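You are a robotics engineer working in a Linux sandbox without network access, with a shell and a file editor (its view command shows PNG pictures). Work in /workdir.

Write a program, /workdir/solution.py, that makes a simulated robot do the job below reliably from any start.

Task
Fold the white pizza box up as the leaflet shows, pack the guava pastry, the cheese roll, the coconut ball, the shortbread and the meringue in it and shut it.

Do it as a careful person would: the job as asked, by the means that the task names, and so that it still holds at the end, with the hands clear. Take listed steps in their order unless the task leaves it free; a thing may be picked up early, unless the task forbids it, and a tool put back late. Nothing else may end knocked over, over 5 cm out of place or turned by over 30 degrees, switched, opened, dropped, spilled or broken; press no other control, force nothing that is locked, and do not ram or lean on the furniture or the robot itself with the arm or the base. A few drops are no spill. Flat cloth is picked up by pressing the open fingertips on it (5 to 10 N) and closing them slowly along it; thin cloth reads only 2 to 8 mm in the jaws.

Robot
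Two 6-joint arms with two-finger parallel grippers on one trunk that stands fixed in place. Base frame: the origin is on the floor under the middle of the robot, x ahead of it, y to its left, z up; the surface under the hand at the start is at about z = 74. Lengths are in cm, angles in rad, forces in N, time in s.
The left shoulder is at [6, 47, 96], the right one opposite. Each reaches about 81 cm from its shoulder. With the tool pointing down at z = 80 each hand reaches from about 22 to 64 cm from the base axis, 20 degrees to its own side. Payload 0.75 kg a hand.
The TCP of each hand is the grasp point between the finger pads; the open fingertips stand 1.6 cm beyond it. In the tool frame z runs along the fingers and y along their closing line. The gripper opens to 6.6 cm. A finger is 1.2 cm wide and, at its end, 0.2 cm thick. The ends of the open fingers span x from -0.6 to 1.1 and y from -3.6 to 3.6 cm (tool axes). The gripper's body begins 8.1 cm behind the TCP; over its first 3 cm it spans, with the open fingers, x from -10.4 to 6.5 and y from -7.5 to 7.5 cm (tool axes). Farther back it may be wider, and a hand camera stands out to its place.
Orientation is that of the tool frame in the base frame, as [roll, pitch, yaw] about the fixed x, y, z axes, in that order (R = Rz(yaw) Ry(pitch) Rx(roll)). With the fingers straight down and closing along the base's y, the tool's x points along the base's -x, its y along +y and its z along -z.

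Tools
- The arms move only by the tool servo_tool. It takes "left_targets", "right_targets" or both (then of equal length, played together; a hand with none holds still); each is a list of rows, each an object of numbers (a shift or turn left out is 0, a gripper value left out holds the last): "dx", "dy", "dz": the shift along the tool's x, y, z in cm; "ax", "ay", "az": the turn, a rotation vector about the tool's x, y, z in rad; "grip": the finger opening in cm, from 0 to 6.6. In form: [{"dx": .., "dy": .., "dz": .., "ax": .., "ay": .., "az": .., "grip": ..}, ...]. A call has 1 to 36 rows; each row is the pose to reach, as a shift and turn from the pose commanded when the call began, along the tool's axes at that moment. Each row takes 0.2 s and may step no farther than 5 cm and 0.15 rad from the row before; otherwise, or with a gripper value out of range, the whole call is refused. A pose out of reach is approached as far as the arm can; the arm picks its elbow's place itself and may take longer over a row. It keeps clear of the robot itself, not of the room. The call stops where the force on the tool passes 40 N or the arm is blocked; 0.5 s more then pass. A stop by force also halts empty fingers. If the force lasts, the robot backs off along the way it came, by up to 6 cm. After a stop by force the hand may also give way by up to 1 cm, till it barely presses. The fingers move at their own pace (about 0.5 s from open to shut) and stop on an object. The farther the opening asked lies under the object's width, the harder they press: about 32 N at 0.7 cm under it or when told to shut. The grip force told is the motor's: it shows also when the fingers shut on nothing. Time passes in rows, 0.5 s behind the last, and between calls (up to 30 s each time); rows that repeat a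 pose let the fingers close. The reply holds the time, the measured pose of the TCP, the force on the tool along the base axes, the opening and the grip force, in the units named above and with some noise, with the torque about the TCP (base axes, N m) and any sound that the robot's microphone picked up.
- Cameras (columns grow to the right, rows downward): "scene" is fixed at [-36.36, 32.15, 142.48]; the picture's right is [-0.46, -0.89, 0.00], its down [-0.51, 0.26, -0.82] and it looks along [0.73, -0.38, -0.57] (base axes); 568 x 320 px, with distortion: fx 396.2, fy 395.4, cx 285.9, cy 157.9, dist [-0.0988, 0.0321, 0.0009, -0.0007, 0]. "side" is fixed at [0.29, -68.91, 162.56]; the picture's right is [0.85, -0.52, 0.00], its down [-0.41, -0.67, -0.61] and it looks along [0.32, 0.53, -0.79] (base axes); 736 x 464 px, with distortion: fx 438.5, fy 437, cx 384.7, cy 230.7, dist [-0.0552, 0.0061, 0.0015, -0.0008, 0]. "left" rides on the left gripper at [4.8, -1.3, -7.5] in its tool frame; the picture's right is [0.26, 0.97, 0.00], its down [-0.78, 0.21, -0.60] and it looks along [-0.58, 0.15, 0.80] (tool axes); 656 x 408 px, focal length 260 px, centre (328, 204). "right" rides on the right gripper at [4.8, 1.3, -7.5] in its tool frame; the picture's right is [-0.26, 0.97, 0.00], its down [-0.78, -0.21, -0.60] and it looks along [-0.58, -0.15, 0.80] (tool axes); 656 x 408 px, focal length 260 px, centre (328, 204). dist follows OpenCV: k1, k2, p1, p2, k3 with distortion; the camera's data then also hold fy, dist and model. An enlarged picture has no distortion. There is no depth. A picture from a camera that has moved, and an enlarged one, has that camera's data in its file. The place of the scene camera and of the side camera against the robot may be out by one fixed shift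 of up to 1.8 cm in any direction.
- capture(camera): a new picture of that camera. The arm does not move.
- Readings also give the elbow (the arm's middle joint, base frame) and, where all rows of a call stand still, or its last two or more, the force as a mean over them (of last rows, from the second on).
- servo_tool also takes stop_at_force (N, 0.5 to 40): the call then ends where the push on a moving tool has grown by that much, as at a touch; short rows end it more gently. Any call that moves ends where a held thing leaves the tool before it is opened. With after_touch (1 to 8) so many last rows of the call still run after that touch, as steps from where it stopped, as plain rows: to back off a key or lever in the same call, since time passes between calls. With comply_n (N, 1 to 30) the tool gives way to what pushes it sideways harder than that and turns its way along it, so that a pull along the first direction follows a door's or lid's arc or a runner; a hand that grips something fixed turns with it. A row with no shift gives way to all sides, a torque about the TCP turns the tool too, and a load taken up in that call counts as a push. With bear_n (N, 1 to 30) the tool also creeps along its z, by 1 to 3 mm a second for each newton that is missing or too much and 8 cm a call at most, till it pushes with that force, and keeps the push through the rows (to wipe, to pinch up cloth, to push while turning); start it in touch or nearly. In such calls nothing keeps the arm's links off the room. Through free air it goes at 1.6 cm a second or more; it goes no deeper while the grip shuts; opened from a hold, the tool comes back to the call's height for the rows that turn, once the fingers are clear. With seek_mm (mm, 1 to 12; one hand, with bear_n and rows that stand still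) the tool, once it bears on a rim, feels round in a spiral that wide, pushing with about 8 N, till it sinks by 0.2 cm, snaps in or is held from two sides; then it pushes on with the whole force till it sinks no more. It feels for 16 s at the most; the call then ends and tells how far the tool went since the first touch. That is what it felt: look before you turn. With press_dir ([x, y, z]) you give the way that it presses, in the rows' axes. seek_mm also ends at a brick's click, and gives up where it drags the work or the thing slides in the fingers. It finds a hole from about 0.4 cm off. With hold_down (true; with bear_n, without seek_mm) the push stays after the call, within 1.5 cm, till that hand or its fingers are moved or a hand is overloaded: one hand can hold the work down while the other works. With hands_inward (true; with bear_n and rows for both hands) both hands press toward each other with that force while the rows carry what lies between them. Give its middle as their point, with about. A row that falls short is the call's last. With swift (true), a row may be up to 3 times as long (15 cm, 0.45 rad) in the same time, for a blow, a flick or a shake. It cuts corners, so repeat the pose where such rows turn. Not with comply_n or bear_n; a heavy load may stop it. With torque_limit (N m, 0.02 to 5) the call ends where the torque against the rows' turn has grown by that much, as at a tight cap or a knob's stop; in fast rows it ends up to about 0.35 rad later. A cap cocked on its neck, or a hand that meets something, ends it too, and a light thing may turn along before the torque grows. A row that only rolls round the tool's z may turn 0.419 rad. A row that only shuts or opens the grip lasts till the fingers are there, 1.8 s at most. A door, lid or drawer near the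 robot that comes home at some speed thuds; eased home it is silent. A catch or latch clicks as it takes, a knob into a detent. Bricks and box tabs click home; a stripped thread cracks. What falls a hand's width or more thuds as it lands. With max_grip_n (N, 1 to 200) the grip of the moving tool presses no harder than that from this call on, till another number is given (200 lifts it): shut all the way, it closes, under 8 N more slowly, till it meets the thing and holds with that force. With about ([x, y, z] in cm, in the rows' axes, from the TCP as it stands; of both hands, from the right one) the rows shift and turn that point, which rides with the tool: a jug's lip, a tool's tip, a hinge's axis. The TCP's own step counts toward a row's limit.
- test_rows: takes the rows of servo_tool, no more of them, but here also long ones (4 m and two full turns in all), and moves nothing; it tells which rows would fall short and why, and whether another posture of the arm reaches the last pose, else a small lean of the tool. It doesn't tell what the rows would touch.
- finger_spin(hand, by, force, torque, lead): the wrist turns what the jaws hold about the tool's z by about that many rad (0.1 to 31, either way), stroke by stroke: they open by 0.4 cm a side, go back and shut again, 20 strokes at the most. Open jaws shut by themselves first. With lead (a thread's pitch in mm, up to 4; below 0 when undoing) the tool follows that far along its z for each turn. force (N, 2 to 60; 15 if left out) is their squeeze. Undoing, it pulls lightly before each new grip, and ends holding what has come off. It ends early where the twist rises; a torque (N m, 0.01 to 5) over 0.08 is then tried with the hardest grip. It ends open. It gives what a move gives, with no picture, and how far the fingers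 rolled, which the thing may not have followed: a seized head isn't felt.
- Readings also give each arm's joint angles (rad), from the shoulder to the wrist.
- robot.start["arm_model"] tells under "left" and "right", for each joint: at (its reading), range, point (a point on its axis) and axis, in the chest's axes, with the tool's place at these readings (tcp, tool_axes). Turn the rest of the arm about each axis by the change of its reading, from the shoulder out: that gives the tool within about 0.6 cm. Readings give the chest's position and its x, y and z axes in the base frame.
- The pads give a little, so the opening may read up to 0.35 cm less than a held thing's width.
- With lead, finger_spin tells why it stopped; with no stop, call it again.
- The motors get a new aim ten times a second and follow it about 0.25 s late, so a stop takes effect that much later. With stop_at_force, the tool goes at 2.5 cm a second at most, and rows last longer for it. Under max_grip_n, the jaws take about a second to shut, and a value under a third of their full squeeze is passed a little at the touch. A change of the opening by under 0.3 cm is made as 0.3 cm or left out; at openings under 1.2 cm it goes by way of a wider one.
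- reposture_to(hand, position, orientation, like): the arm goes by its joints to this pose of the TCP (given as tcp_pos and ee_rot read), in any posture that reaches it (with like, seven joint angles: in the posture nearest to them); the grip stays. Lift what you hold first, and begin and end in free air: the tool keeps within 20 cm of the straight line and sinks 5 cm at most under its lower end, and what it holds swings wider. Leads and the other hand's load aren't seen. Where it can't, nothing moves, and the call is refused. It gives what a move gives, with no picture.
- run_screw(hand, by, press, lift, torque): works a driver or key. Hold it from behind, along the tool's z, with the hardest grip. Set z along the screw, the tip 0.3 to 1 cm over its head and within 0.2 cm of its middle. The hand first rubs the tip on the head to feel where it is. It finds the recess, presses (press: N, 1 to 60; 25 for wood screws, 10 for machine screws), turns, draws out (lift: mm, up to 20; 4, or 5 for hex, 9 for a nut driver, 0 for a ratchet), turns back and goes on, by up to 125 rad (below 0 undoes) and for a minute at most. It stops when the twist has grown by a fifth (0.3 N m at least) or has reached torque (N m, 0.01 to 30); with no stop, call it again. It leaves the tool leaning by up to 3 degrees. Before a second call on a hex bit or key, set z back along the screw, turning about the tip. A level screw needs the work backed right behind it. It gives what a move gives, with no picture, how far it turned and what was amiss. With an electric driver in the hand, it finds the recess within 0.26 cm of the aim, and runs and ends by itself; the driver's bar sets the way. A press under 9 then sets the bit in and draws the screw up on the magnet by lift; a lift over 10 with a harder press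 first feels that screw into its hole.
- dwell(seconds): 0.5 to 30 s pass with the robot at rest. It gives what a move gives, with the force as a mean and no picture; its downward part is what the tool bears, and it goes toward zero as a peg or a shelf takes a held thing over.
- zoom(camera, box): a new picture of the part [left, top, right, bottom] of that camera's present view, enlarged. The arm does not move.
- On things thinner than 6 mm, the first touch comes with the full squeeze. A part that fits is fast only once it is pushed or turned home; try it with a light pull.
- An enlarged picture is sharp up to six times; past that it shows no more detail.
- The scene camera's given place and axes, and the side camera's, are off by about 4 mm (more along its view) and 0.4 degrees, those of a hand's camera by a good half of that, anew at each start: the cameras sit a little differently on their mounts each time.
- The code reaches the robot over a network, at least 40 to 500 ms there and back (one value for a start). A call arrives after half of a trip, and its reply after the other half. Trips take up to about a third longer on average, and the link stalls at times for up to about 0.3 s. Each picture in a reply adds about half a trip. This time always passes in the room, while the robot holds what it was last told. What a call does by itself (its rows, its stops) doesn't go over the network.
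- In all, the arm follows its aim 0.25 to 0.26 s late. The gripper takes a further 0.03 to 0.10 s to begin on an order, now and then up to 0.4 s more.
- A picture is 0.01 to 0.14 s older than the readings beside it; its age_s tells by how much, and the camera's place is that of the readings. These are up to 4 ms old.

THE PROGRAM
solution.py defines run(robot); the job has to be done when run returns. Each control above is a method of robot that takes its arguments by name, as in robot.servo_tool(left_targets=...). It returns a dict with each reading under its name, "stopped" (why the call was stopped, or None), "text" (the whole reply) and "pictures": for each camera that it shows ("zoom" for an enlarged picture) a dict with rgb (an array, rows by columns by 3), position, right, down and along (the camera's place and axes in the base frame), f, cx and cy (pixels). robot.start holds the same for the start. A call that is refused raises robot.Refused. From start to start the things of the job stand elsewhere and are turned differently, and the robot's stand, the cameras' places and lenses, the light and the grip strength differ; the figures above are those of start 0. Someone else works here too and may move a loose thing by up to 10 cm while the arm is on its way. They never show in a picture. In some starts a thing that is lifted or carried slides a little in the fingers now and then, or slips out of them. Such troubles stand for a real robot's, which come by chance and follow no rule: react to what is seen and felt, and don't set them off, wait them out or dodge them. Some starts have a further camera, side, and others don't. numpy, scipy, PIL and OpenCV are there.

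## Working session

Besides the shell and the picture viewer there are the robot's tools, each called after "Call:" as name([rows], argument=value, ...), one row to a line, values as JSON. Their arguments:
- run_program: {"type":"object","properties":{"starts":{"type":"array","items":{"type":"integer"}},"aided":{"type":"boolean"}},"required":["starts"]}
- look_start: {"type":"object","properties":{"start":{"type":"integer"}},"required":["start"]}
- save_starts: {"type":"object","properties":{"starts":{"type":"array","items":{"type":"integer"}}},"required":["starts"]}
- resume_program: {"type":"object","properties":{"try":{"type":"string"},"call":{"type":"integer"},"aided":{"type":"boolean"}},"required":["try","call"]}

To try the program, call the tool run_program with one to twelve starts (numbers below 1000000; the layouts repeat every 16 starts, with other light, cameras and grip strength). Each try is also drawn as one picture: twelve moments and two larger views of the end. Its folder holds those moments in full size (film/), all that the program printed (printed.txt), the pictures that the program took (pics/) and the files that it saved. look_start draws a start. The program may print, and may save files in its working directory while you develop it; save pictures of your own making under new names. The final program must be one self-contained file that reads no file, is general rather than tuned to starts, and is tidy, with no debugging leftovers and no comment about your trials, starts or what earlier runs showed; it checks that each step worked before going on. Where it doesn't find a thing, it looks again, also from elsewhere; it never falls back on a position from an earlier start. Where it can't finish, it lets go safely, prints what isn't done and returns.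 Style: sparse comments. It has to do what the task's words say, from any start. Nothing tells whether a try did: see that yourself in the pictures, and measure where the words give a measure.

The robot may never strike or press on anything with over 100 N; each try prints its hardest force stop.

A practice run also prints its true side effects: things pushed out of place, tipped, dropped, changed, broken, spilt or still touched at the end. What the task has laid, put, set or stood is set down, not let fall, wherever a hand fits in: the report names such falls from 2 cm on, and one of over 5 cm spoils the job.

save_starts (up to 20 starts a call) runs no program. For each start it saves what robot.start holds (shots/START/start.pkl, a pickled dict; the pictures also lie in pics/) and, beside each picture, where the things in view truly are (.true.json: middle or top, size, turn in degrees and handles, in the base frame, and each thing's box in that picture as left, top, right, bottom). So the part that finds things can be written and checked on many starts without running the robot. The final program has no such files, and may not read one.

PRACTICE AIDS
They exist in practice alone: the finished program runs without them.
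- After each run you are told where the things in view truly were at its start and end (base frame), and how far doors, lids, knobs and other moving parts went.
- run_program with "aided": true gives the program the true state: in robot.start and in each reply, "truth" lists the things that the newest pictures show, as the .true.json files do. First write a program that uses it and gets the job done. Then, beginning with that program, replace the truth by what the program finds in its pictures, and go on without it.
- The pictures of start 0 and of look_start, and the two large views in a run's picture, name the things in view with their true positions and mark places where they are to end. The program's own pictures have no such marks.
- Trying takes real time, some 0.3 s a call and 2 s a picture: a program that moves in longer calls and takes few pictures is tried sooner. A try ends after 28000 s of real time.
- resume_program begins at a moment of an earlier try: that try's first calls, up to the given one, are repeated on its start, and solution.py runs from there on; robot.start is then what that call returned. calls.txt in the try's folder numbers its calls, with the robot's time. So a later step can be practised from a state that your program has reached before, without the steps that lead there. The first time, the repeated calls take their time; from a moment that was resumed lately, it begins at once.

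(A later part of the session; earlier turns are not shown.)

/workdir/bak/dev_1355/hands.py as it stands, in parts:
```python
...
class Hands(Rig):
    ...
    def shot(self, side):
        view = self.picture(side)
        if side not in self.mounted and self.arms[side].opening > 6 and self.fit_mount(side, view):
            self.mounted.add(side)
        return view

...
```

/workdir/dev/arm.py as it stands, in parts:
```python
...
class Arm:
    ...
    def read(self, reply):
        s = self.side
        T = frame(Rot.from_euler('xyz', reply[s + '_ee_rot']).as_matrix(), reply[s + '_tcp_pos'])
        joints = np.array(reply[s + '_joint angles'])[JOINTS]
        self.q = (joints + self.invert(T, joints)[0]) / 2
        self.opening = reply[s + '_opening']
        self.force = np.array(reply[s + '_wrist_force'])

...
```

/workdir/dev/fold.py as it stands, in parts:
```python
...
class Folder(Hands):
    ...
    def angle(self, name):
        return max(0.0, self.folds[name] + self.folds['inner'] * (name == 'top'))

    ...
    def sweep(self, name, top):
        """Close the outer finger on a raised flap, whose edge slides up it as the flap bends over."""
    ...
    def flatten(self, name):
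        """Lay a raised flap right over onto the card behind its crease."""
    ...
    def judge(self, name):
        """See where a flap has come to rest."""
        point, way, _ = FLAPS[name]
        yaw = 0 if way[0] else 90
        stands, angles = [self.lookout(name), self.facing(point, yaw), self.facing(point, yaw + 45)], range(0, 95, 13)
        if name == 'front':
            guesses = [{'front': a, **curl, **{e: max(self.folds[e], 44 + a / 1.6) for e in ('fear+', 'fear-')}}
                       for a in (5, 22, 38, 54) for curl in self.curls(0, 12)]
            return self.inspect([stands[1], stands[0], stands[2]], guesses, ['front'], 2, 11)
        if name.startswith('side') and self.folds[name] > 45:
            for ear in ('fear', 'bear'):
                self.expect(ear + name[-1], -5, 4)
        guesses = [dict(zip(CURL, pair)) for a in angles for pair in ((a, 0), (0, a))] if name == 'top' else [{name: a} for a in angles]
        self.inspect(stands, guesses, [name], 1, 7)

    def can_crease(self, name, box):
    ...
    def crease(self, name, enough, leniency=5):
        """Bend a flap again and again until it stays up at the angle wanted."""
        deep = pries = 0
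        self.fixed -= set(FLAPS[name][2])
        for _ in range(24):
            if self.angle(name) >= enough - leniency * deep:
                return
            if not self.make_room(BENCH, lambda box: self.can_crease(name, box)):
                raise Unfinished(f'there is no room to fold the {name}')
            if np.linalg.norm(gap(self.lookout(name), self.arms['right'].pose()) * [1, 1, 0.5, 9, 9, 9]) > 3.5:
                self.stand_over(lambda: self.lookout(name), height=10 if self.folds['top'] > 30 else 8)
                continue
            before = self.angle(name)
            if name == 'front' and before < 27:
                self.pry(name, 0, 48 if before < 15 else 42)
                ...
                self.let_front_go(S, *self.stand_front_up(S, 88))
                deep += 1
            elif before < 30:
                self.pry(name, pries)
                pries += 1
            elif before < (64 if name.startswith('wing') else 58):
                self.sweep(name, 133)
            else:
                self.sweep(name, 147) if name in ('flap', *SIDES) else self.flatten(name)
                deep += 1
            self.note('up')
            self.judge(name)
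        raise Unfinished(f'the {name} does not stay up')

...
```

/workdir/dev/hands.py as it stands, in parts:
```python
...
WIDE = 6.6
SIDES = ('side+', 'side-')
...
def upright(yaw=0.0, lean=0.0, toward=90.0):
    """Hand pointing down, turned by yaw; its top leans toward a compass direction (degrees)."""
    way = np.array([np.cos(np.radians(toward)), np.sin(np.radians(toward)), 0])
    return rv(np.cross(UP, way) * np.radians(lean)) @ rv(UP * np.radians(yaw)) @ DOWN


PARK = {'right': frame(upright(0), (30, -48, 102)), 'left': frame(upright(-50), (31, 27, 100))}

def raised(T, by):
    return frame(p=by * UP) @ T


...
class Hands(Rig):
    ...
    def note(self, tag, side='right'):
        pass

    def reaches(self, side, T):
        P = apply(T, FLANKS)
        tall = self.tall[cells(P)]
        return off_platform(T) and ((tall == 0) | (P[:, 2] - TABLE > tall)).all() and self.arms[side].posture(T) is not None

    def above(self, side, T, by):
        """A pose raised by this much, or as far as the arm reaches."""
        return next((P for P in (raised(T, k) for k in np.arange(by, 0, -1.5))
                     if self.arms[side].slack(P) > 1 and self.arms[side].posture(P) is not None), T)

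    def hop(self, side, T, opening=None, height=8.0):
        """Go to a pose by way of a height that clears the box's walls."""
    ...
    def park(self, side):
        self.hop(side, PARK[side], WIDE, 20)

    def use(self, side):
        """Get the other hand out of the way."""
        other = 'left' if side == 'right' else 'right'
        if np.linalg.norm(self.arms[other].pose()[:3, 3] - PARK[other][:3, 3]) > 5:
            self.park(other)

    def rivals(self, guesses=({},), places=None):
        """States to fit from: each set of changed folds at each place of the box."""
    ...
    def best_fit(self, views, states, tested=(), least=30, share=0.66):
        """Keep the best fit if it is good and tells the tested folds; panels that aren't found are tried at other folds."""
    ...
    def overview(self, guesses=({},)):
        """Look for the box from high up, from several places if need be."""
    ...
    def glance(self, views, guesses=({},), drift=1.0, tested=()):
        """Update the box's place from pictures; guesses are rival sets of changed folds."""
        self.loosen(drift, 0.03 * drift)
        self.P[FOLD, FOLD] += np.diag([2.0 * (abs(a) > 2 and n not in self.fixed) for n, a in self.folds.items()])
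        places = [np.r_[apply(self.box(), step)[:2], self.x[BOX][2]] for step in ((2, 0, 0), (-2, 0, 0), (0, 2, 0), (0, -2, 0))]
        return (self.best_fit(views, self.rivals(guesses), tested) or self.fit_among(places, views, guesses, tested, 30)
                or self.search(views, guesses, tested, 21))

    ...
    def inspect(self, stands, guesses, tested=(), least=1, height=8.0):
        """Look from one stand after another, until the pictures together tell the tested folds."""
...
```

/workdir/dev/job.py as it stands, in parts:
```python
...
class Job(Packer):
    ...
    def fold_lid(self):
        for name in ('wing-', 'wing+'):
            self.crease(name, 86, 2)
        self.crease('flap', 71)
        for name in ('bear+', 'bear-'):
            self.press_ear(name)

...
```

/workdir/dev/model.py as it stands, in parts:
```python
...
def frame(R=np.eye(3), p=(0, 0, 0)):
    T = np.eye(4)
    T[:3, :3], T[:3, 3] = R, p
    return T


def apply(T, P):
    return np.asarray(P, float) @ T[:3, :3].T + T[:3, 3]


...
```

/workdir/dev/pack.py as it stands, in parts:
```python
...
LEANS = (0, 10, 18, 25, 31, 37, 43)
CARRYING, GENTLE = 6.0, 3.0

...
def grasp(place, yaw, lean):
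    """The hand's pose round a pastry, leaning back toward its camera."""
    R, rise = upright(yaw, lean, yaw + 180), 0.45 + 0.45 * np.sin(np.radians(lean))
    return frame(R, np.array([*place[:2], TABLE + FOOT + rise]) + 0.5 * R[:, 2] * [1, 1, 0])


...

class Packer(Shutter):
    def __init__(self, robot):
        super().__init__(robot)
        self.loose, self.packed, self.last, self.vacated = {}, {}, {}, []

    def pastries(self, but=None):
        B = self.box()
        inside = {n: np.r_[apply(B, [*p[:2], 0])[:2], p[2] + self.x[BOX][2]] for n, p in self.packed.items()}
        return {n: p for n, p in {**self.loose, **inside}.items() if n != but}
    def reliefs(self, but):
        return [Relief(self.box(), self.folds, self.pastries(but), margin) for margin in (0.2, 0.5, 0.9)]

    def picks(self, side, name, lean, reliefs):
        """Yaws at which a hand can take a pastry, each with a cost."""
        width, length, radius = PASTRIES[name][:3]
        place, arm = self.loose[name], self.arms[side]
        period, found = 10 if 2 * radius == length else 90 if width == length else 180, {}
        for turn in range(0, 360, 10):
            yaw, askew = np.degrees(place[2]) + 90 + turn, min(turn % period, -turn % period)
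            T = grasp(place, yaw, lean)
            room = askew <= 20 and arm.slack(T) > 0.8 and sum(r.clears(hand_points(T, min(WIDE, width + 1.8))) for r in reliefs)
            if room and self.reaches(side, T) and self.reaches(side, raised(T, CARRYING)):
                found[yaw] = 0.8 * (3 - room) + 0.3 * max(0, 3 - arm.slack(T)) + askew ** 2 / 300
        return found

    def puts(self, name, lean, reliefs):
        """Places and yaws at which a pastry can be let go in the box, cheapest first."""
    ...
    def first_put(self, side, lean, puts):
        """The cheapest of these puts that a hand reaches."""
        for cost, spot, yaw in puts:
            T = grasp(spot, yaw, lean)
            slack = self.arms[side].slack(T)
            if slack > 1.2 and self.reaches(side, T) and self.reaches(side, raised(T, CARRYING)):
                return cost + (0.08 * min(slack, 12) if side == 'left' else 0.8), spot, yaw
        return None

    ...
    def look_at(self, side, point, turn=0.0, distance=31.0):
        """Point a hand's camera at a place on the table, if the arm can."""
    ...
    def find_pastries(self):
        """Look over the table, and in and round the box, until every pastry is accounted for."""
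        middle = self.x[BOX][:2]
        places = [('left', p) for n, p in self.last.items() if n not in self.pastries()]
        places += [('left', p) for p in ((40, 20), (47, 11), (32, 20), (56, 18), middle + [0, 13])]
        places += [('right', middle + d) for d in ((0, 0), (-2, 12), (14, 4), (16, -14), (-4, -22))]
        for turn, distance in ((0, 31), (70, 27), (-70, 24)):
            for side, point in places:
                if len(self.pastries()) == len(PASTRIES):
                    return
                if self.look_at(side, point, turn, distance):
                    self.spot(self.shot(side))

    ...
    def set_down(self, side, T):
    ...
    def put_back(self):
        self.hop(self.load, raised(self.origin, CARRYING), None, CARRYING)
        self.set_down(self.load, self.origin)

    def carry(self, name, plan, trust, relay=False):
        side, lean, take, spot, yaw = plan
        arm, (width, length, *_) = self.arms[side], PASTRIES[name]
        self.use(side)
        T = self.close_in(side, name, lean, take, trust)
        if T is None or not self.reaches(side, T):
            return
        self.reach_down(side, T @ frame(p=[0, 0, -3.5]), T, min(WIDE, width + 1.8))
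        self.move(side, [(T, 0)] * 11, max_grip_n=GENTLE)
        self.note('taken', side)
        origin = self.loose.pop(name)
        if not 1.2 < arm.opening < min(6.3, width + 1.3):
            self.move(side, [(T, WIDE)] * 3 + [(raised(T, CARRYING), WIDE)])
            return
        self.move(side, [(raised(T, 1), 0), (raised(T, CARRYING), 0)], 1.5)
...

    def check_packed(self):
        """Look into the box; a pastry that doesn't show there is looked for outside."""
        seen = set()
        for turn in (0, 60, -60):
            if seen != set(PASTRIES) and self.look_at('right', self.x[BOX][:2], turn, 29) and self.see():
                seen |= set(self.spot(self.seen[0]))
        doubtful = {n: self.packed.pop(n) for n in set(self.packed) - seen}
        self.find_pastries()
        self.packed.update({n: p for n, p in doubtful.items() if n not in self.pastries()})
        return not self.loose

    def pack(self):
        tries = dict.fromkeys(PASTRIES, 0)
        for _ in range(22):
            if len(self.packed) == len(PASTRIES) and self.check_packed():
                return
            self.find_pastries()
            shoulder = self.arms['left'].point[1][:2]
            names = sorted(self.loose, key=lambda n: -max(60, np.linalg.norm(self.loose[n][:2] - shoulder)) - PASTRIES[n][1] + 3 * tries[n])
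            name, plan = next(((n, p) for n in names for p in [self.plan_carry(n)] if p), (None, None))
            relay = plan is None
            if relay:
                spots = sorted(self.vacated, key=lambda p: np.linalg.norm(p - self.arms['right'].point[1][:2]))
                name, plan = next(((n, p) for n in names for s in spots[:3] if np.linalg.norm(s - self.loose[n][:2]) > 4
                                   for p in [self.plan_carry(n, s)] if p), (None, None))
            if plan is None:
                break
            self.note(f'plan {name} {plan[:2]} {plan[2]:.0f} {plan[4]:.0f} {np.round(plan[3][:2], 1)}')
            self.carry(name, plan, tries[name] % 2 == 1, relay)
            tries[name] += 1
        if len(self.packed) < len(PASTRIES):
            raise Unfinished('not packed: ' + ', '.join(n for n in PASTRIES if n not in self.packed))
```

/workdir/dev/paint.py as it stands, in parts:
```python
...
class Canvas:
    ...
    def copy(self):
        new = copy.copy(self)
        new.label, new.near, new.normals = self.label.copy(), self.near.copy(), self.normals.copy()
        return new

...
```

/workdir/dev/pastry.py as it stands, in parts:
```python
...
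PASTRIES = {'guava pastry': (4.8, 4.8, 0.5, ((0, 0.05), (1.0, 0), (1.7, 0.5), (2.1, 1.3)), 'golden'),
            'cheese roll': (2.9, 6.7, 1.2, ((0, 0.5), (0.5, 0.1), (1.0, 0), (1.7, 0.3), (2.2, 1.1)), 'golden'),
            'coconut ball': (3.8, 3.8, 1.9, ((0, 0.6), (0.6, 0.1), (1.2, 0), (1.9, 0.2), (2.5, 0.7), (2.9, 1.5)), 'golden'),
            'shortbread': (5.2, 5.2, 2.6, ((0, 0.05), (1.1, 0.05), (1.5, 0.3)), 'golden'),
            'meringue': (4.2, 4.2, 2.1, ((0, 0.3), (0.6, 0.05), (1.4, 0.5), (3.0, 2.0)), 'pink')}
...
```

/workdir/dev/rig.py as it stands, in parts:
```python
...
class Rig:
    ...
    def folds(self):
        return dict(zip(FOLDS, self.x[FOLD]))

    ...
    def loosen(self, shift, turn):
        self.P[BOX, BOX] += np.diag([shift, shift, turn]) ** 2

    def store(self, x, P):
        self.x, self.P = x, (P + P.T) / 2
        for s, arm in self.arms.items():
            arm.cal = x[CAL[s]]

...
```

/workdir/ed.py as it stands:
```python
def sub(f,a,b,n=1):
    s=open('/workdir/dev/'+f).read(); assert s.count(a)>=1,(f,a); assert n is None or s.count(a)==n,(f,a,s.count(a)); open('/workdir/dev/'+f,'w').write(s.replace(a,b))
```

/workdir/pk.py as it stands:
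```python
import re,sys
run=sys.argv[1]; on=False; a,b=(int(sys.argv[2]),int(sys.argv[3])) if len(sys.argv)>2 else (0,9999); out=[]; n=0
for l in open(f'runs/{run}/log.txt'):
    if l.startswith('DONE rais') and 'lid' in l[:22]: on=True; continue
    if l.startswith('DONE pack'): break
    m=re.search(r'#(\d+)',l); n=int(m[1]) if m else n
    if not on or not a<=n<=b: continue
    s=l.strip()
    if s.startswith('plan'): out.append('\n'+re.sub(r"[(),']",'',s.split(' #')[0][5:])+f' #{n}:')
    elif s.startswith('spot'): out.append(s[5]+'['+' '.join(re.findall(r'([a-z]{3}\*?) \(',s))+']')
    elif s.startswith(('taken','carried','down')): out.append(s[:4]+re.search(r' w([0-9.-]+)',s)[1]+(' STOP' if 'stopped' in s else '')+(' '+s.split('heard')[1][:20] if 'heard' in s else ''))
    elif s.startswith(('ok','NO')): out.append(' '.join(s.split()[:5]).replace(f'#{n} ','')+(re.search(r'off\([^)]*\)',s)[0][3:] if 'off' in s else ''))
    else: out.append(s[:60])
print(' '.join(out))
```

```bash
cd /workdir; cat dev/lid.py; cat dev/tracing.py
```

```text
from roll import *
from functools import partial

PINCH = np.array([[-1.0, 0, 0], [0, 0, 1], [0, 1, 0]])
PACKING = (32.0, -8.0)
RIM = (-0.5, 9.1, 5.15)
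THUMB = (0.0, -28.4, -0.3)


class Shutter(Roller):
    def press_ear(self, name):
        """Bend a back ear as far as it goes, or the back wall would jam under it."""
        arc = ((35, 6.4), (35, 5.0), (41, 3.7), (55, 3.0), (68, 2.8), (85, 2.9), (104, 3.3), (115, 4.0), (119, 4.55))
        for _ in range(2):
            if self.folds[name] < 82:
                self.swing_ear(name, (4.6, 7.0), arc, arc[-2:1:-1] + tuple((35, w) for w in np.arange(3.9, 5.8, 0.25)))

    def roomy(self, stops, leans, towards, yaws=range(-135, 181, 45)):
        """Turns of a shut hand that clear the box at all these stops, each a point and the folds then; best first."""
        found = []
        for turn in ((y, k, t) for k in leans for t in towards for y in yaws):
            room = 1.5
            for p, folds in stops:
                room = min(room, leeway({**self.folds, **folds}, frame(upright(*turn), p), 0)) if room > 0.1 else 0
            if room > 0.1:
                found.append((0.01 * turn[1] - room, turn))
        return [turn for _, turn in sorted(found)]

    def aim_left(self, box, stops, turns):
        """The first of these turns in which the left hand reaches all the stops."""
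        arm = self.arms['left']
        for turn in turns:
            poses = [box @ frame(upright(*turn), p) for p, _ in stops]
            if all(off_platform(T) and arm.spans(T) for T in poses) and all(arm.posture(T) is not None for T in poses):
                self.choice = turn
                return upright(*turn)
        return None

    def anchorage(self, point, folds, leans=(12, 20, 26, 31, 36, 42, 48)):
        stops = [(np.array(point) + step, folds) for step in ((0, 0, 0.2), (0, 0.5, 6.5 - 0.7 * point[2]), (0, 7, 8 - 0.7 * point[2]))]
        return stops, self.roomy(stops, leans, (90, 105, 120), (-90, 90, 0))

    def anchor(self, stops, turns, force=15.0, look=False):
        """Hold the tray down with the left hand's shut fingertips; gives the way out again."""
        R = self.aim_left(self.box(), stops, turns)
        if R is None:
            raise Unfinished('the left hand cannot hold the box')
        self.hop('left', self.box() @ frame(R, stops[2][0]), WIDE if look else 0, 11)
        if look:
            self.glance([self.shot('left')], drift=0.6)
        way = [self.box() @ frame(R, p) for p, _ in stops]
        self.move('left', [(way[2], 0)] * 3 * look + [(way[1], 0), (raised(way[0], 1), 0)], 2)
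        self.learn('left')
        self.move('left', [(way[0], 0), (way[0], 0, np.r_[-force * UP, 0, 0, 0])], 2)
        self.note(f'anchor {self.choice}', 'left')
        return [(T, 0) for T in way]

    def flap_hold(self, box, back, lid, lean, grip=0.0, out=0.0, pull=0.0):
        F = panel_frames({'back': back, 'lid': lid, 'flap': 90 + lean - back - lid})
        return box @ F['flap'] @ frame(PINCH, (5, -34.3 - out, 0)), grip, np.r_[-pull * (box @ F['lid'])[:3, 1], 0, 0, 0]

    def lift_path(self, box):
        """(back, lid, lean) up and down again, with as much lean as the wrist allows."""
        for lean in (54, 49, 44):
            up = [(3, 8, 5), (8, 14, 10), (20, 18, 16), (35, 18, 26), (50, 17, 35), (79, 15, lean)]
            down = [(50, 10, lean), (36, 6, lean), (25, 4, lean)]
            if all(self.reaches('right', self.flap_hold(box, *p)[0]) for p in (up[-1], up[0], down[0], down[-1])):
                return up, down
        return None

    def see_lid(self, guesses):
        self.use('right')
        for _ in range(2):
            self.hop('right', self.box() @ frame(upright(0), (-2, -6, 27) if guesses[0]['back'] < 60 else (-6, 0, 27)), WIDE, 27)
            if self.see(guesses):
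                return

    def raise_lid(self):
        """Hold the tray down and lift the lid by its flap until the back wall stands."""
        hold = self.anchorage((-5, -1, THICK), {})
        self.fixed -= {'back', 'lid'}
        for _ in range(4):
            if not self.make_room(PACKING, lambda box: self.lift_path(box) and self.aim_left(box, *hold) is not None, 2.0):
                raise Unfinished('there is no room to raise the lid')
            rest = self.folds['back'], self.folds['lid'], max(0, self.folds['back'] + self.folds['lid'] - 5)
            self.stand_over(lambda: self.flap_hold(self.box(), *rest, out=7)[0])
            B, path = self.box(), self.lift_path(self.box())
            if path is None:
                continue
            up, down = path
            way_out = self.anchor(*hold, 20)
            self.move('right', [self.flap_hold(B, *rest, w, out) for w, out in ((WIDE, 0), (4, 0), (2, 0), (1, 0), (0, 0), (0, 0))], 2, max_grip_n=200)
            self.note('pinched')
            if self.move('right', [self.flap_hold(B, *p, pull=4) for p in up if sum(p[:2]) > sum(rest[:2])], 1.4, 0.08):
                self.note('lifted')
                self.move('right', [self.flap_hold(B, *p) for p in down], 1.8)
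            T = self.arms['right'].pose(self.arms['right'].aim)
            self.move('right', [(T, 2), (T, 4), (T, WIDE), (T @ frame(p=[0, 0, -7]), WIDE)])
            self.move('left', way_out)
            self.note('raised')
            self.see_lid([{'back': a, 'lid': 4, 'flap': 80} for a in (25, 12, 38, 0)])
            if self.folds['back'] + self.folds['lid'] > 13:
                return
        raise Unfinished('the lid does not stay up')

    def behind_lid(self, box, back, lid, force=0.0):
        """The shut fingertips on the lid's outer face."""
        pitch = np.interp(back + lid, [35, 70, 120, 150], [68, 62, 50, 30])
        F = panel_frames({'back': back, 'lid': lid})['lid']
        return box @ frame(upright(0, pitch, -90), apply(F, THUMB)), 0.0, np.r_[-force * UP, 0, 0, 0]

    def astride_lid(self, box, back, lid, force=0.0):
        """One fingertip on the lid and one on the back wall, which a lid with a soft crease doesn't draw up."""
        F = panel_frames({'back': back, 'lid': lid})
        high = apply(F['lid'], (0, -np.interp(back, [80, 88], [16, 20]), -0.2))
        across = high - apply(F['back'], (0, -13.4, -0.2))
        R = upright(0, min(np.degrees(np.arctan2(across[2], across[1])), np.interp(back, [50, 85], [55, 63])), -90)
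        opening = np.linalg.norm(across)
        return box @ frame(R, high - R[:, 1] * opening / 2), opening, np.r_[-force * UP, 0, 0, 0]

    def before_flap(self, box, R, lid, flap):
        """The shut fingertips on the flap's outer face near its edge, but above the rim."""
        F = panel_frames({'back': 90, 'lid': lid - 2, 'flap': flap})['flap']
        p = apply(F, [RIM[0], -35.8, -THICK / 2]) + [0, 0.43, -0.25]
        return frame(R, apply(box, [*p[:2], max(p[2], 5.9)])), 0.0

    def tip_lid_over(self, push, rest, over, lever):
        """Push the lid over from behind until its wings are between the sides; if they catch, let it back."""
        arc = [push(*p) for p in np.linspace(rest, over, 16)]
        self.hop('right', frame(p=-8 * self.box()[:3, 1]) @ arc[0][0], arc[0][1], 23)
        self.note('behind')
        self.move('right', arc, 1.5)
        self.note('over')
        for lids in np.split(np.linspace(over[1], 67, 12), 4):
            entered = self.move('right', [push(88, a) for a in lids], 0.7)
            self.note('wings')
            if not entered or self.error('right')[2] > 0.4 + 0.8 * lever:
                self.move('right', arc[:2:-1], 2)
                self.back_off('right', 4)
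                return False
        return True

    def tuck_flap(self, push, tip, lever):
        """The left hand steers the flap in as the lid sinks, and pushes it off the rim if it lands there."""
        B = self.box()
        R, out = tip[:3, :3], B[:3, 1]

        def lower(lids, flaps, most=79):
            self.send({'right': self.plan(self.arms['right'], [push(88, a) for a in lids]),
                       'left': self.plan(self.arms['left'], [self.before_flap(B, R, min(a, most), f) for a, f in zip(lids, flaps)])})
            self.note('lowered')

        tuck = [self.before_flap(B, R, 65, a) for a in (60, 75, 88, 100)]
        self.move('left', [(tip, 0), (frame(p=3 * out + UP) @ tip, 0), (frame(p=2 * out + 0.5 * UP) @ tuck[0][0], 0)] + tuck, 0.8)
        self.note('tucked', 'left')
        lower(np.linspace(67, 80, 12), np.linspace(100, 106, 12))
        for bend in (112, 122, 132):
            lower([82, 83, 83, 83, 83, 83, 84, 85, 86, 86], [106, 106, (106 + bend) / 2, bend, bend, bend, 100, 88, 82, 82])
            if self.error('right')[2] < 0.75 * lever:
                break
        self.move('left', [(frame(p=2 * out + UP) @ tip, 0)])

    def press_lid(self, push):
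        """Press the lid home, and leave it slowly."""
        self.move('right', [push(88, 91)] + [push(88, 93, 12)] * 4, 0.5)
        self.note('pressed')
        T, opening, _ = push(88, 91)
        self.move('right', [(raised(T, by), opening) for by in (0, 1, 2, 3, 5, 7)], 1.0)
        self.move('right', [(frame(p=-8 * self.box()[:3, 1] + 18 * UP) @ T, WIDE)])
        self.note('shut')

    def bring_lid_down(self):
        B, back, lid = self.box(), self.folds['back'], self.folds['lid']
        if lid < 25:
            push, rest, over, lever = partial(self.behind_lid, B), (-15, 42), (88, 33), 1.0
        else:
            push, rest, over, lever = partial(self.astride_lid, B), (back - 15, lid - 5), (88, min(lid - 5, 45)), 0.4
        way_out = self.anchor(*self.anchorage(RIM, {'back': 88, 'lid': 50}, (43, 48)), 14, look=True)
        if not self.tip_lid_over(push, rest, over, lever):
            return self.move('left', way_out)
        self.tuck_flap(push, way_out[0][0], lever)
        self.move('left', way_out[-1:])
        self.press_lid(push)

    def shut_lid(self):
        self.see_lid([{'back': self.folds['back']}])
        pressed = False
        for _ in range(5):
            pressed = not pressed and self.folds['back'] + self.folds['lid'] > 155 and self.folds['flap'] > 65
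            if pressed:
                self.hop('right', raised(self.behind_lid(self.box(), 88, 80)[0], 4), 0, 14)
                self.press_lid(partial(self.behind_lid, self.box()))
            else:
                self.bring_lid_down()
            self.see_lid([dict(zip(('back', 'lid', 'flap', 'wing+', 'wing-'), (*a, 87, 87)))
                          for a in ((88, 93, 88), (87, 80, 80), (87, 82, 45), (80, 60, 70), (65, 40, 70), (52, 50, 65), (45, 32, 70), (42, 18, 70))])
            self.note('seen')
            if self.folds['back'] + self.folds['lid'] > 176:
                return
        raise Unfinished('the lid does not stay shut')
from dbg import *
import dbg
def traced(cls):
    class T(cls):
        def note(s,tag,side='right'): dbg._state(s,tag,side); s.keep()
        def note_seen(s,side,seen):
            T={t['name']:t for t in s.reply.get('truth',[])}; b=tbox(s.reply.get('truth',[])); o=s.x[BOX][:2]-b[0][:2] if b else getattr(s,'o',np.zeros(2)); s.o=o
            log(f'   spot {side[0]} #{s.robot.n}',' | '.join(f'{n[:3]}{"*"*(n in s.packed)} ({p[0]:.1f} {p[1]:.1f} {np.degrees(p[2]):.0f}) m{p[3]:.2f}'+(' e(%.1f %.1f)'%tuple(p[:2]-o-T[n]['centre'][:2]) if n in T else '') for n,p in seen.items()))
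        def keep(s):
            if isinstance(s.robot,Counted):
                d={k:v for k,v in s.__dict__.items() if k not in('robot','seen','reply','shots')}
                pickle.dump((s.robot.n,d),open(f'ck_{s.robot.n}.pkl','wb'))
        def best_fit(s,views,guesses,*a,**k):
            view=views[-1]; side=view.side; x0=s.x.copy(); P0=s.P.copy(); ok=super().best_fit(views,guesses,*a,**k); f=s.seen[1]; tr=s.reply.get('truth',[]); b=tbox(tr); tf=tfolds(tr)
            if f:
                fo=dict(zip(FOLDS,f['x'][FOLD])); e=f['x'][BOX]-b[0] if b else np.zeros(3)
                log(f'   {"ok" if ok else "NO"} {side[0]} #{s.robot.n} n{f["count"]} s{f["share"]:.2f} u{f["surprise"]:.0f} at({f["x"][BOX][0]:.1f} {f["x"][BOX][1]:.1f} {np.degrees(f["x"][BOX][2]):.1f}) off({e[0]:.1f} {e[1]:.1f} {np.degrees(e[2]):.1f})',' '.join(f'{k}={v:.0f}'+(f'!{tf[k]:.0f}' if k in tf and abs(tf[k]-v)>3 else '') for k,v in fo.items() if abs(v-x0[FOLD][FOLDS.index(k)])>1.5 or f['before'][FOLD,FOLD][FOLDS.index(k)].max()>20 or abs(tf.get(k,v)-v)>3))
            else: log('   NO fit')
            pickle.dump(dict(side=side,rgb=cv2.imencode('.jpg',view.rgb,[cv2.IMWRITE_JPEG_QUALITY,97])[1],K=view.K,x=x0,P=P0,q=view.q,w=s.arms[side].opening,truth=tr,guesses=guesses[:40],fixed=set(s.fixed),load=s.load,more=[(cv2.imencode('.jpg',v.rgb,[cv2.IMWRITE_JPEG_QUALITY,97])[1],v.q) for v in views[:-1]],args=(a,k)),open(f'look_{s.robot.n}.pkl','wb'))
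            return ok
    return T
def guard(f):
    import traceback; t=time.time(); log('begin',time.strftime('%T'))
    try: f()
    except (Exception,Timeout): log(traceback.format_exc()[-900:])
    log('end',time.strftime('%T'),round(time.time()-t),'cpu',round(time.process_time()))
```

```bash
cd /workdir; cat dev/roll.py
```

```text
from fold import *

GRASP, TURN, PRESS = 4.0, 7.0, -5.5
ROLLING = (35.0, -21.0)
LATCHED = {'front': 90, 'top': 85, 'inner': 95, 'side+': 89.5, 'side-': 89.5, 'fear+': 89.5, 'fear-': 89.5}
LEFT_VIEWS = (((-3, 19, 19), -90, 13, 110), ((-4, 13, 16), -20, 15, 120), ((-4, 8, 14), 60, 32, 120),
              ((-5, 13, 12), -90, 25, 115), ((-5, 12, 12), -150, 25, 115), ((-5, 9, 12), -90, 35, 120))


class Roller(Folder):
    def look_over(self, guesses=({},), drift=1.0, yaw=0):
        self.use('right')
        self.hop('right', self.box() @ frame(upright(yaw), (-1, 1, 19) if yaw else (-3, 5, 17)), WIDE, 14)
        return self.see(guesses, drift)

    def learn_left(self):
        """Learn the left arm's errors from looks at the box, which must lie still between the right hand's looks."""
        for _ in range(3):
            self.look_over(yaw=90)
            self.look_over(drift=0.02)
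            x, P, good = self.x.copy(), self.P.copy(), 0
            self.park('right')
            for p, *turn in LEFT_VIEWS:
                T = self.box() @ frame(upright(*turn), p)
                if self.arms['left'].slack(T) > 3.5 and self.reaches('left', T):
                    self.hop('left', T, WIDE, 14)
                    views = [self.shot('left')]
                    good += self.best_fit(views, self.rivals()) if good else self.search(views, turn=12, moved=False)
                    self.note('learn', 'left')
            self.park('left')
            self.hop('right', self.lookout('front'), WIDE, 14)
            if good > 1 and self.best_fit([self.shot('right')], self.rivals()):
                return
            self.store(x, P)
        raise Unfinished('the left hand does not see the box')

    def poke(self, box, fold, clear=0.0, force=0.0):
        """The left hand's shut tips on the inner wall, with the front wall upright and the rest folded this far."""
        share = self.folds['top'] / max(1.0, self.folds['top'] + self.folds['inner'])
        top = min(fold * share, 95) if share > 0.5 else max(self.folds['top'], fold - 130)
        F = panel_frames({'front': 88, 'top': top, 'inner': fold - top})['inner']
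        normal = -F[:3, 2]
        R = upright(-90, np.interp(fold, [60, 135], [42, 28]), np.interp(fold, [60, 135], [115, 128]))
        off = THICK / 2 + abs(normal @ R[:, :2]) @ [0.5, 0.2] + clear
        T = frame(R, apply(F, [PRESS, 18.9, 0]) + off * normal)
        return box @ T, 0.0, np.r_[box[:3, :3] @ (-force * (normal if fold < 95 else UP)), 0, 0, 0]

    def on_roll(self, box, clear=0.0, force=0.0):
        """The left hand's shut tips on top of the rolled wall."""
        return box @ frame(upright(-90, 28, 128), (PRESS, 8.95, 5.25 + clear)), 0.0, np.r_[box[:3, :3] @ [0, -0.33, -1] * force, 0, 0, 0]

    def press_inner(self, S, depth, tilt):
        """Work the inner wall down over the ears in short strokes; if they jam it, try the front wall at other angles."""
        B, arm = S.box, self.arms['left']
        self.hop('left', self.poke(B, 45, 6)[0], 0, 16)
        self.move('left', [self.poke(B, 45, 1)] + [self.poke(B, f, force=2) for f in (55, 65, 75, 85)], 0.8)
        self.note('poke 85', 'left')
        for more, force in ((0, 6), (6, 8), (-6, 8), (10, 10), (-10, 10), (3, 12)):
            self.move('right', [self.holding(S, depth, tilt, STANDING + more, down=20, inward=4)])
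            for low in (106, 110, 113, 114) if more else (98, 102, 106, 110, 112):
                self.move('left', [self.poke(B, low, force=4)] * 2 + [self.poke(B, 88 + 0.65 * (low - 98))] * 2, 0.8)
            self.note('dither', 'left')
            for stroke in (((105, 3), (112, 3.5), (118, 3.5)), ((118, force), (118, force))):
                self.move('left', [self.poke(B, f, force=k) for f, k in stroke], 0.6)
                self.note('poke 120', 'left')
                if arm.pose()[2, 3] < self.poke(B, 118)[0][2, 3] + 0.8:
                    return True
        return False

    def step_round(self, S, depth, tilt):
        """While the left hand holds the inner wall down, but clear of the right finger, bring that up past its edge and look."""
        aside, left = Stance(S.box, (TURN, 9.65), (0, 1)), self.arms['left']
        tip, lowest = left.pose(), self.poke(S.box, np.interp(depth, [2.0, 3.4], [108, 128]))[0][2, 3]
        for rise in (0, 1.3, 2.2):
            self.move('left', [(raised(tip, rise), 0, np.r_[-4 * UP, 0, 0, 0])] * 2)
            self.note('hold', 'left')
            if left.pose()[2, 3] > lowest - 0.1:
                break
        self.move('right', [self.holding(S, depth, tilt, lift=0.7)] * 2)
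        self.note('lift')
        self.move('right', [S(depth + 0.8, tilt - 2, 6.2, lift=0.8), S(4.6, 32, WIDE, lift=0.8)], 0.9, 0.07)
        self.note('half')
        self.move('right', [S(d, t, WIDE, lift=0.8) for d, t in ((5.1, 18), (5.6, 6), (5.85, 0))]
                  + [aside(d, 0, WIDE, lift=h) for d, h in ((5.85, 1.0), (5.85, 4.3), (5.4, 5.5), (4.5, 7.5))], 1.5, 0.09)
        self.learn('right')
        self.note('regrasp')
        tops = (96, 55) if self.folds['top'] > self.folds['inner'] else (50, 15)
        bent = [dict(zip(LATCHED, (88, t, total - t, 89, 89, 90, 90))) for total in (105, 120, 135) for t in tops]
        self.loosen(0.8, 0.05)
        seen = self.best_fit([self.shot('right')], self.rivals(bent + [self.curls(0)[0] | {'front': a} for a in (35, 60)]), least=40, share=0.45)
        return seen and self.folds['front'] > 74 and sum(self.folds[n] for n in ('front', *CURL)) > 180

    def turn_down(self):
        """Push the inner wall's face down and home with one fingertip, the other one behind the front wall."""
        S, start = Stance(self.box(), (TURN, 9.65), (0, 1)), np.array([self.folds[n] for n in ('front', *CURL)])

        def at(total, clear=0.0, down=0.0):
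            front = np.interp(total, [start.sum(), 240], [start[0], 89])
            top = max(start[1], total - front - 120)
            F = panel_frames({'front': front, 'top': top, 'inner': total - front - top})['inner']
            _, y, z = apply(F, [0, np.interp(total, [215, 240], [18.6, 19.4]), -THICK / 2])
            return S(9.65 - y, 0, min(WIDE, 9.75 - y + (1.5 if clear else np.clip(z - 3, 0, 0.7))), lift=z - THICK + clear, down=down)

        self.move('right', [at(start.sum(), 2.5), at(start.sum(), 0.3), at(start.sum() + 5, down=5)], 1.2, max_grip_n=200)
        self.note('on face')
        self.back_off('left', 8)
        self.move('right', [at(total, down=6) for total in np.arange(start.sum() + 10, 241, 5)] + [S(3.1, 0, 3.25, lift=0.3, down=k) for k in (6, 0)], 0.6)
        self.note('turned')
        return S

    def squeeze_roll(self, S):
        """Pinch the two walls together; rocking the hand helps the tabs over the floor."""
        arm = self.arms['right']
        for k in range(15):
            w = arm.opening
            if w < 1.05 or w > 3.8 or np.linalg.norm(self.error('right')[:3]) > 1.4:
                break
            tilt = 2 if k % 3 == 2 else min(14, 5 + 3 * (k % 3) + 2 * (k // 3))
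            self.move('right', [S(w - 0.3, tilt, w, lift=0.25, grip=max(0, w - 1.0))] * 3, 0.6)
            self.note('squeeze')
        return 0.55 < arm.opening < 1.05

    def seat_tabs(self, S):
        """Pinch and ease so that the tabs drop into their slots; if they don't click, press the roll down as well."""
        for force in (0, 20, 25, 28):
            if force:
                self.move('left', [self.on_roll(S.box, k) for k in (2, 0.5)] + [self.on_roll(S.box, 0, force)] * 3, 1.0)
                self.note(f'top {force}', 'left')
            for squeeze in (200, 7, 5, 12) if force else (200, 7):
                self.move('right', [S(0.75, 4, 0.85, lift=0.3, grip=0)] * 7, max_grip_n=squeeze)
                self.note(f'squeezed {squeeze}')
                self.move('right', [S(1.0, 3, 1.3, lift=0.4)] * 3)
                self.note('eased')
                if self.clicks:
                    break
            if force:
                self.move('left', [self.on_roll(S.box, k) for k in (0, 2)], 1.0)
            if self.clicks:
                return

    def roll_once(self):
        arm, self.clicks = self.arms['right'], 0
        S = Stance(self.box(), (GRASP, 9.65), (0, 1))
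        ok, depth, tilt = self.stand_front_up(S)
        if not (ok and self.press_inner(S, depth, tilt)):
            self.back_off('left', 9 * ok)
            self.let_front_go(S, ok, depth, tilt)
        elif self.step_round(S, depth, tilt):
            S = self.turn_down()
            if self.squeeze_roll(S):
                self.seat_tabs(S)
            self.back_off('left', 4)
            way = ((1.2, 2, 0.8), (2, 3.5, 1), (3, WIDE, 1)) if self.clicks else ((3, 4, 1), (3.8, WIDE, 2), (3.8, WIDE, 5))
            self.move('right', [S(d, 0, max(w, arm.opening), lift=h) for d, w, h in way] + [S(3.5, 0, WIDE, lift=10)], 1.5)
        else:
            self.back_off('left', 9)
        self.note('free')
        self.park('left')

    def can_roll(self, box):
        S, aside = (Stance(box, (x, 9.65), (0, 1)) for x in (GRASP, TURN))
        return (all(self.reaches('right', aside(d, 0, WIDE, lift=h)[0]) for d in (3, 5.85) for h in (0, 7.5))
                and all(self.reaches('left', self.poke(box, *p)[0]) for p in ((45, 6), (45, 0), (85, -1), (100, -1), (118, -1.5), (118, 4)))
                and all(self.reaches('right', S(*p, lift=h)[0]) for *p, h in ((2.6, 0, WIDE, 10), (2.6, 0, WIDE, 0), (2.6, 47, 5, 0))))

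    def roll_in(self):
        """Raise the front wall and roll its inner half over the ears until its tabs click."""
        for attempt in range(4):
            if self.folds['front'] < 33:
                self.crease('front', 39)
            self.fixed |= set(CURL)
            for name in ('side-', 'side+'):
                handle = self.folds[name] < 77 and self.handle([name], self.x[BOX])
                if handle and (name == 'side-' or self.can_roll(self.box())):
                    self.carry_box(*handle, None)
            if not self.make_room(ROLLING, self.can_roll):
                raise Unfinished('there is no room to roll the front wall in')
            if 'left' not in self.learnt:
                self.learn_left()
                self.learnt.add('left')
            self.stand_over(lambda: self.lookout('front'), height=11)
            before = self.folds
            self.fixed -= set(LATCHED)
            self.roll_once()
            if self.clicks:
                self.fix(LATCHED)
                return self.look_over(drift=1.5)
            curls = (before['top'], before['inner']), (50, 0), (72, 0), (72, 22), (72, 45), (50, 60), (20, 78)
            sprung = [dict(zip(LATCHED, (f, *curl, 84, 84, e, e))) for f, e in ((36, 68), (54, 80)) for curl in curls]
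            self.inspect([self.facing(FLAPS['front'][0], 90), self.lookout('front'), self.facing(FLAPS['front'][0], 135)],
                         sprung + [LATCHED], ['front'], 2, 11)
            self.note('sprung')
            if sum(self.folds[n] for n in ('front', *CURL)) > 260:
                return self.fix(LATCHED)
        raise Unfinished('the front wall does not click in')
```

```bash
cd /workdir; sed -n '/def allows/,$p' dev/arm.py; python3 pk.py 052_start48 | tail -30 | cut -c1-220
```

```text
    def allows(self, q):
        return bool((q > self.range[:, 0] + 0.04).all() and (q < self.range[:, 1] - 0.04).all() and q[2] > 0.36 and q[4] > 0.17)

    def slack(self, T):
        """About how far the wrist would lie within the arm's length."""
        return 61.5 - np.linalg.norm(T[:3, 3] - 21.6 * T[:3, 2] - self.point[1])

    def spans(self, T):
        return self.slack(T) > 0

    def posture(self, T):
        """Joint angles for a pose with the elbow up and the wrist not flipped, or None."""
        if not self.spans(T):
            return None
        wrist = T[:3, 3] - 21.6 * T[:3, 2] - self.point[1]
        swing = np.arctan2(wrist[1], wrist[0]) * np.sign(self.axis[0][2])
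        q = np.array([swing, 0.3, 1.3, 0.0, 1.5, 0.0])
        q[5] = rvec(self.pose(q)[:3, :3].T @ T[:3, :3])[2]
        q, miss = self.solve(T, q, 40)
        q[5] = (q[5] + np.pi) % (2 * np.pi) - np.pi
        return q if miss < 0.1 and self.allows(q) else None
l[coc gua] l[] l[sho coc gua che mer] 
cheese roll left 0 435 1 [25.9 -6.4] #461: l[che] l[che] take2.49 carr2.49 ok l n130 s0.72(-0.2 -0.6 -1.3) down2.49 l[che*] 
shortbread left 10 290 286 [37.  -6.5] #476: l[sho gua mer] l[sho mer] take5.13 carr5.13 NO l n144 s0.53(-0.3 -0.6 -1.3) NO l n144 s0.53(-0.3 -0.6 -1.3) NO l n74 s0.33(7.1 -41.0 11.1) carr5.13 NO l n127 s0.48(-0.0 -0.7 -
guava pastry left 0 438 61 [32.6 -5.5] #502: l[gua] l[gua] take4.17 carr4.17 ok l n54 s0.56(-0.1 -0.5 -0.8) TROUBLE packing the pastries: OutOfReach('left hand: [33.  - down4.17 NO r n62 s0.24(12.8 -7.0 64.3) NO r n84 s0
shortbread left 0 350 -11 [32.3  0.5] #598: l[sho] l[sho] take5.13 carr5.13 ok l n81 s0.76(0.3 -0.7 -1.2) down5.13 l[sho* mer] l[mer] l[mer] l[] l[mer] l[] l[mer] r[sho* mer] r[che mer] r[] r[] r[] l[] l[mer] l[mer] l[me
cheese roll left 0 351 -11 [34.3  8.3] #685: l[che*] l[mer] l[mer] l[] l[mer] l[] l[mer] r[sho* mer] r[che mer] r[] r[] r[] l[] l[mer] l[mer] l[mer] l[] l[mer] r[sho* che] r[mer] r[] r[] r[sho* che] l[mer] l[sho* mer] l[
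meringue left 0 430 139 [38.3 -0.3] #759: l[mer] l[mer] take4.05 carr4.05 ok l n147 s0.68(0.2 -0.8 -1.0) down4.05 l[sho* che mer*] l[] l[] l[mer*] l[mer*] l[] l[mer*] r[sho* mer*] r[che mer*] r[] r[mer*] r[mer*] l[] l[] 
coconut ball left 0 390 34 [34.   7.6] #847: l[] l[] l[] l[] l[mer*] l[mer*] l[] l[] r[sho* mer*] r[che mer*] r[] r[mer*] r[mer*] l[] l[] l[] l[] l[] l[] l[] r[sho* che mer*] r[] r[mer*] r[] r[che] l[sho* mer*] l[] l[sho
cheese roll left 0 348 -11 [34.2  8.3] #927: l[che*] l[] l[] l[] l[mer*] l[mer*] l[] l[] r[sho* mer*] r[che mer*] r[] r[mer*] r[mer*] l[] l[] l[] l[] l[] l[] l[] r[sho* che mer*] r[] r[mer*] r[] r[sho* che] dev/pack.py",
```

```bash
cd /workdir; cat > /tmp/e1.py <<'EOF'
import sys; sys.path.insert(0,'/workdir')
from ed import sub
sub('fold.py',"""        self.inspect(stands, guesses, [name], 1, 7)
""","""        if name not in ('top', *SIDES) and self.folds[name] > 25:
            return self.inspect([stands[1], stands[0], stands[2]], guesses, [name], 2, 7)
        self.inspect(stands, guesses, [name], 1, 7)
""")
sub('fold.py',"""            if self.angle(name) >= enough - leniency * deep:
""","""            if self.angle(name) >= enough - leniency * deep and (deep or not name.startswith('wing')):
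""")
sub('fold.py',"""self.sweep(name, 147) if name in ('flap', *SIDES) else self.flatten(name)""","""self.sweep(name, 139 if name == 'flap' else 147) if name in ('flap', *SIDES) else self.flatten(name)""")
sub('job.py',"self.crease('flap', 71)","self.crease('flap', 64)")
sub('hands.py',"PARK = {'right': frame(upright(0), (30, -48, 102)), 'left': frame(upright(-50), (31, 27, 100))}",
 "PARK = {'right': frame(upright(90, 15, 270), (30, -48, 102)), 'left': frame(upright(-85, 28, 95), (31, 27, 100))}\nOTHER = {'right': 'left', 'left': 'right'}")
sub('hands.py',"""        other = 'left' if side == 'right' else 'right'
""","""        other = OTHER[side]
""")
sub('pack.py',"CARRYING, GENTLE = 6.0, 3.0","CARRYING, GENTLE = 7.2, 3.0")
sub('pack.py',"""            if slack > 1.2 and self.reaches(side, T) and self.reaches(side, raised(T, CARRYING)):
""","""            if slack > 1.2 and all(self.can_lift(side, frame(p=step) @ T) for step in ((0, 0, 0), (0.7, -0.7 * np.sign(PARK[side][1, 3]), 0))):
""")
sub('pack.py',"""            if room and self.reaches(side, T) and self.reaches(side, raised(T, CARRYING)):
""","""            if room and self.can_lift(side, T):
""")
sub('pack.py',"""    def picks(self, side""","""    def can_lift(self, side, T):
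        return self.reaches(side, T) and self.reaches(side, raised(T, CARRYING))

    def picks(self, side""")
sub('pack.py',"""        places += [('left', p) for p in ((40, 20), (47, 11), (32, 20), (56, 18), middle + [0, 13])]
        places += [('right', middle + d) for d in ((0, 0), (-2, 12), (14, 4), (16, -14), (-4, -22))]
""","""        if not self.loose:
            places += [('left', p) for p in ((40, 20), (47, 11), (32, 20), (56, 18), middle + [0, 13])]
            places += [('right', middle + d) for d in ((0, 0), (-2, 12), (14, 4), (16, -14), (-4, -22))]
""")
sub('pack.py',"""        self.hop(self.load, raised(self.origin, CARRYING), None, CARRYING)
""","""        self.hop(self.load, raised(self.origin, CARRYING), None, CARRYING + 1.2)
""")
sub('pack.py',"""        if T is None or not self.reaches(side, T):
""","""        if T is None or not self.can_lift(side, T):
""")
old=open('/workdir/dev/pack.py').read()
a=old.index("        for attempt in range(4):\n            if arm.opening > 1.2:"); b=old.index("    def check_packed")
new='''        for _ in range(3):
            if arm.opening > 1.2:
                self.hop(side, raised(grasp(spot, yaw, lean), CARRYING), None, CARRYING + 1.2)
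            self.note('carried', side)
            if arm.opening < 1.2:
                self.load = None
                return
            B = self.box()
            if not relay and not self.check_box(side):
                break
            place = self.box() @ inv(B) @ grasp(spot, yaw, lean)
            if shift(B, self.box()) < 1.2 and self.can_lift(side, place):
                if self.set_down(side, place) and not relay:
                    self.packed[name] = np.r_[apply(inv(B), [*spot[:2], 0])[:2], np.radians(yaw - 90) - self.x[BOX][2]]
                    self.vacated.append(origin[:2])
                self.hop(side, self.above(side, raised(place, CARRYING), 3), WIDE)
                view = self.shot(side)
                self.confirm(view)
                self.spot(view)
                return
            put = self.first_put(side, lean, self.puts(name, lean, self.reliefs(name)))
            if put is None:
                break
            _, spot, yaw = put
        self.put_back()
        self.park('left')
        self.overview()

'''
open('/workdir/dev/pack.py','w').write(old[:a]+new+old[b:])
sub('pack.py',"""    def carry(self, name""",'''    def confirm(self, view):
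        """Whether a picture, much hidden by pastries, shows the box about where it was."""
        x, P, B = self.x.copy(), self.P.copy(), self.box()
        self.loosen(0.5, 0.015)
        if self.best_fit([view], self.rivals(), least=45, share=0.45) and shift(B, self.box()) < 1.5:
            return True
        self.store(x, P)
        return False

    def check_box(self, side):
        """See where the box is with the loaded hand's camera, or else whether the other's shows it moved."""
        x, P, B = self.x.copy(), self.P.copy(), self.box()
        if self.confirm(self.shot(side)):
            return True
        seen = self.glance([self.shot(OTHER[side])], drift=1.5)
        if shift(B, self.box()) < 2:
            self.store(x, P)
        return seen

    def carry(self, name''')
sub('pack.py',"""class Packer(Shutter):""","""def shift(A, B):
    return np.linalg.norm(gap(A, B) * [1, 1, 0, 0, 0, 10])


class Packer(Shutter):""")
sub('pack.py',"""        tries = dict.fromkeys(PASTRIES, 0)
""","""        tries = dict.fromkeys(PASTRIES, 0)
        if self.look_at('left', self.x[BOX][:2], distance=25):
            self.glance([self.shot('left')], drift=0.3)
""")
EOF
python3 /tmp/e1.py; grep -n "shift" dev/*.py | grep -v shift_box | cut -c1-150; sed -n 1,200p exp/t16.py | cut -c1-200
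```

```text
dev/pack.py:48:def shift(A, B):
dev/pack.py:219:        if self.best_fit([view], self.rivals(), least=45, share=0.45) and shift(B, self.box()) < 1.5:
dev/pack.py:230:        if shift(B, self.box()) < 2:
dev/pack.py:261:            if shift(B, self.box()) < 1.2 and self.can_lift(side, place):
dev/paint.py:64:        cv2.fillConvexPoly(patch, cv2.convexHull(np.round(8 * (uv - low)).astype(np.int32)), k, shift=3)
dev/paint.py:70:                    cv2.fillConvexPoly(patch, np.round(8 * ((P / P[:, 2:]) @ self.K[:2].T - low)).astype(np.int32), k + 1, shift=3)
dev/pastry.py:64:                    shift = terms.T @ off / (terms ** 2).sum(0)
dev/pastry.py:65:                    fits.append((np.std(off - terms @ shift) + 0.5 * abs(shift[2]), name, *(middle + shift[:2]), turn))
dev/rig.py:101:    def loosen(self, shift, turn):
dev/rig.py:102:        self.P[BOX, BOX] += np.diag([shift, shift, turn]) ** 2
import sys; sys.path[:0]=['/workdir/dev']
import dbg,sim,time
from tracing import *
from job import *
def make(cls,box=(39,-27,5),mu=.45,muf=.62,**kw):
    s,g=sim.local(cls,muc=mu,mu=muf,box=box,**kw)
    see=g.see
    def look(*a,**k): return see()
    g.see=g.glance=look; g.shot=lambda side:None; g.search=lambda *a,**k:True; g.best_fit=look
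    g.survey=lambda:None; g.pack=lambda:None; g.keep=lambda:None
    return s,g
s,g=make(traced(Job),**eval(f'dict({sys.argv[1]})'))
guard(lambda: log('LEFT',g.work(),s.touch))
```

```bash
cd /workdir; sed -i 's/def shift(A, B)/def apart(A, B)/; s/shift(B, self.box())/apart(B, self.box())/' dev/pack.py; cd /tmp; rm -f log.txt; (time python3 /workdir/exp/t16.py "box=(39,-27,5)") 2>&1 | tail -5 | cut -c1-300; grep -E "DONE|TROUBLE|LEFT|Error" log.txt | cut -c1-200; cat /tmp/t.py | cut -c1-220
```

```text
end 17:53:48 146 cpu 147

real	2m26.692s
user	2m26.364s
sys	0m0.291s
import sys; sys.path[:0]=['/workdir/dev','/workdir/exp']
from t12 import *
import io,re
for kw in eval(sys.argv[1]):
    k0=dict(kw); err=np.array(kw.pop('err',(0,0,0.))); errr=np.array(kw.pop('errr',(0,0,0.)))
    if kw.pop('sprung',0): kw={**dict(back=54,lid=52,bear=82,peaks={'back':100,'lid':100}),**kw}
    s,g=make(**{**dict(box=(32,-10,0),wing=92,flap=74,bear=88,mu=.9,load=.1,back=23,peaks={'back':82}),**kw})
    dbg.LOG=io.StringIO(); g.arms['left'].cal=g.arms['left'].cal+np.r_[np.zeros(12),err]; g.arms['right'].cal=g.arms['right'].cal+np.r_[np.zeros(12),errr]
    g.park('left'); g.bring_lid_down(); s.step(3000); f=s.folds()
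    def st(l):
        d=dict(re.findall(r' (back|lid|flap)=(\d+)',l)); return l[:2]+':'+'/'.join(d.get(k,'0') for k in('back','lid','flap'))+('!' if 'stop' in l else '')
    print(k0,*[st(l) for l in dbg.LOG.getvalue().split('\n') if l.startswith(('over','wings','tucked','lowered','pressed'))],'END',*[f'{f[k]:.0f}' for k in('back','lid','flap')],s.boxframe()[:2,3].round(1),s.touch,flush=grep: log.txt: No such file or directory
```

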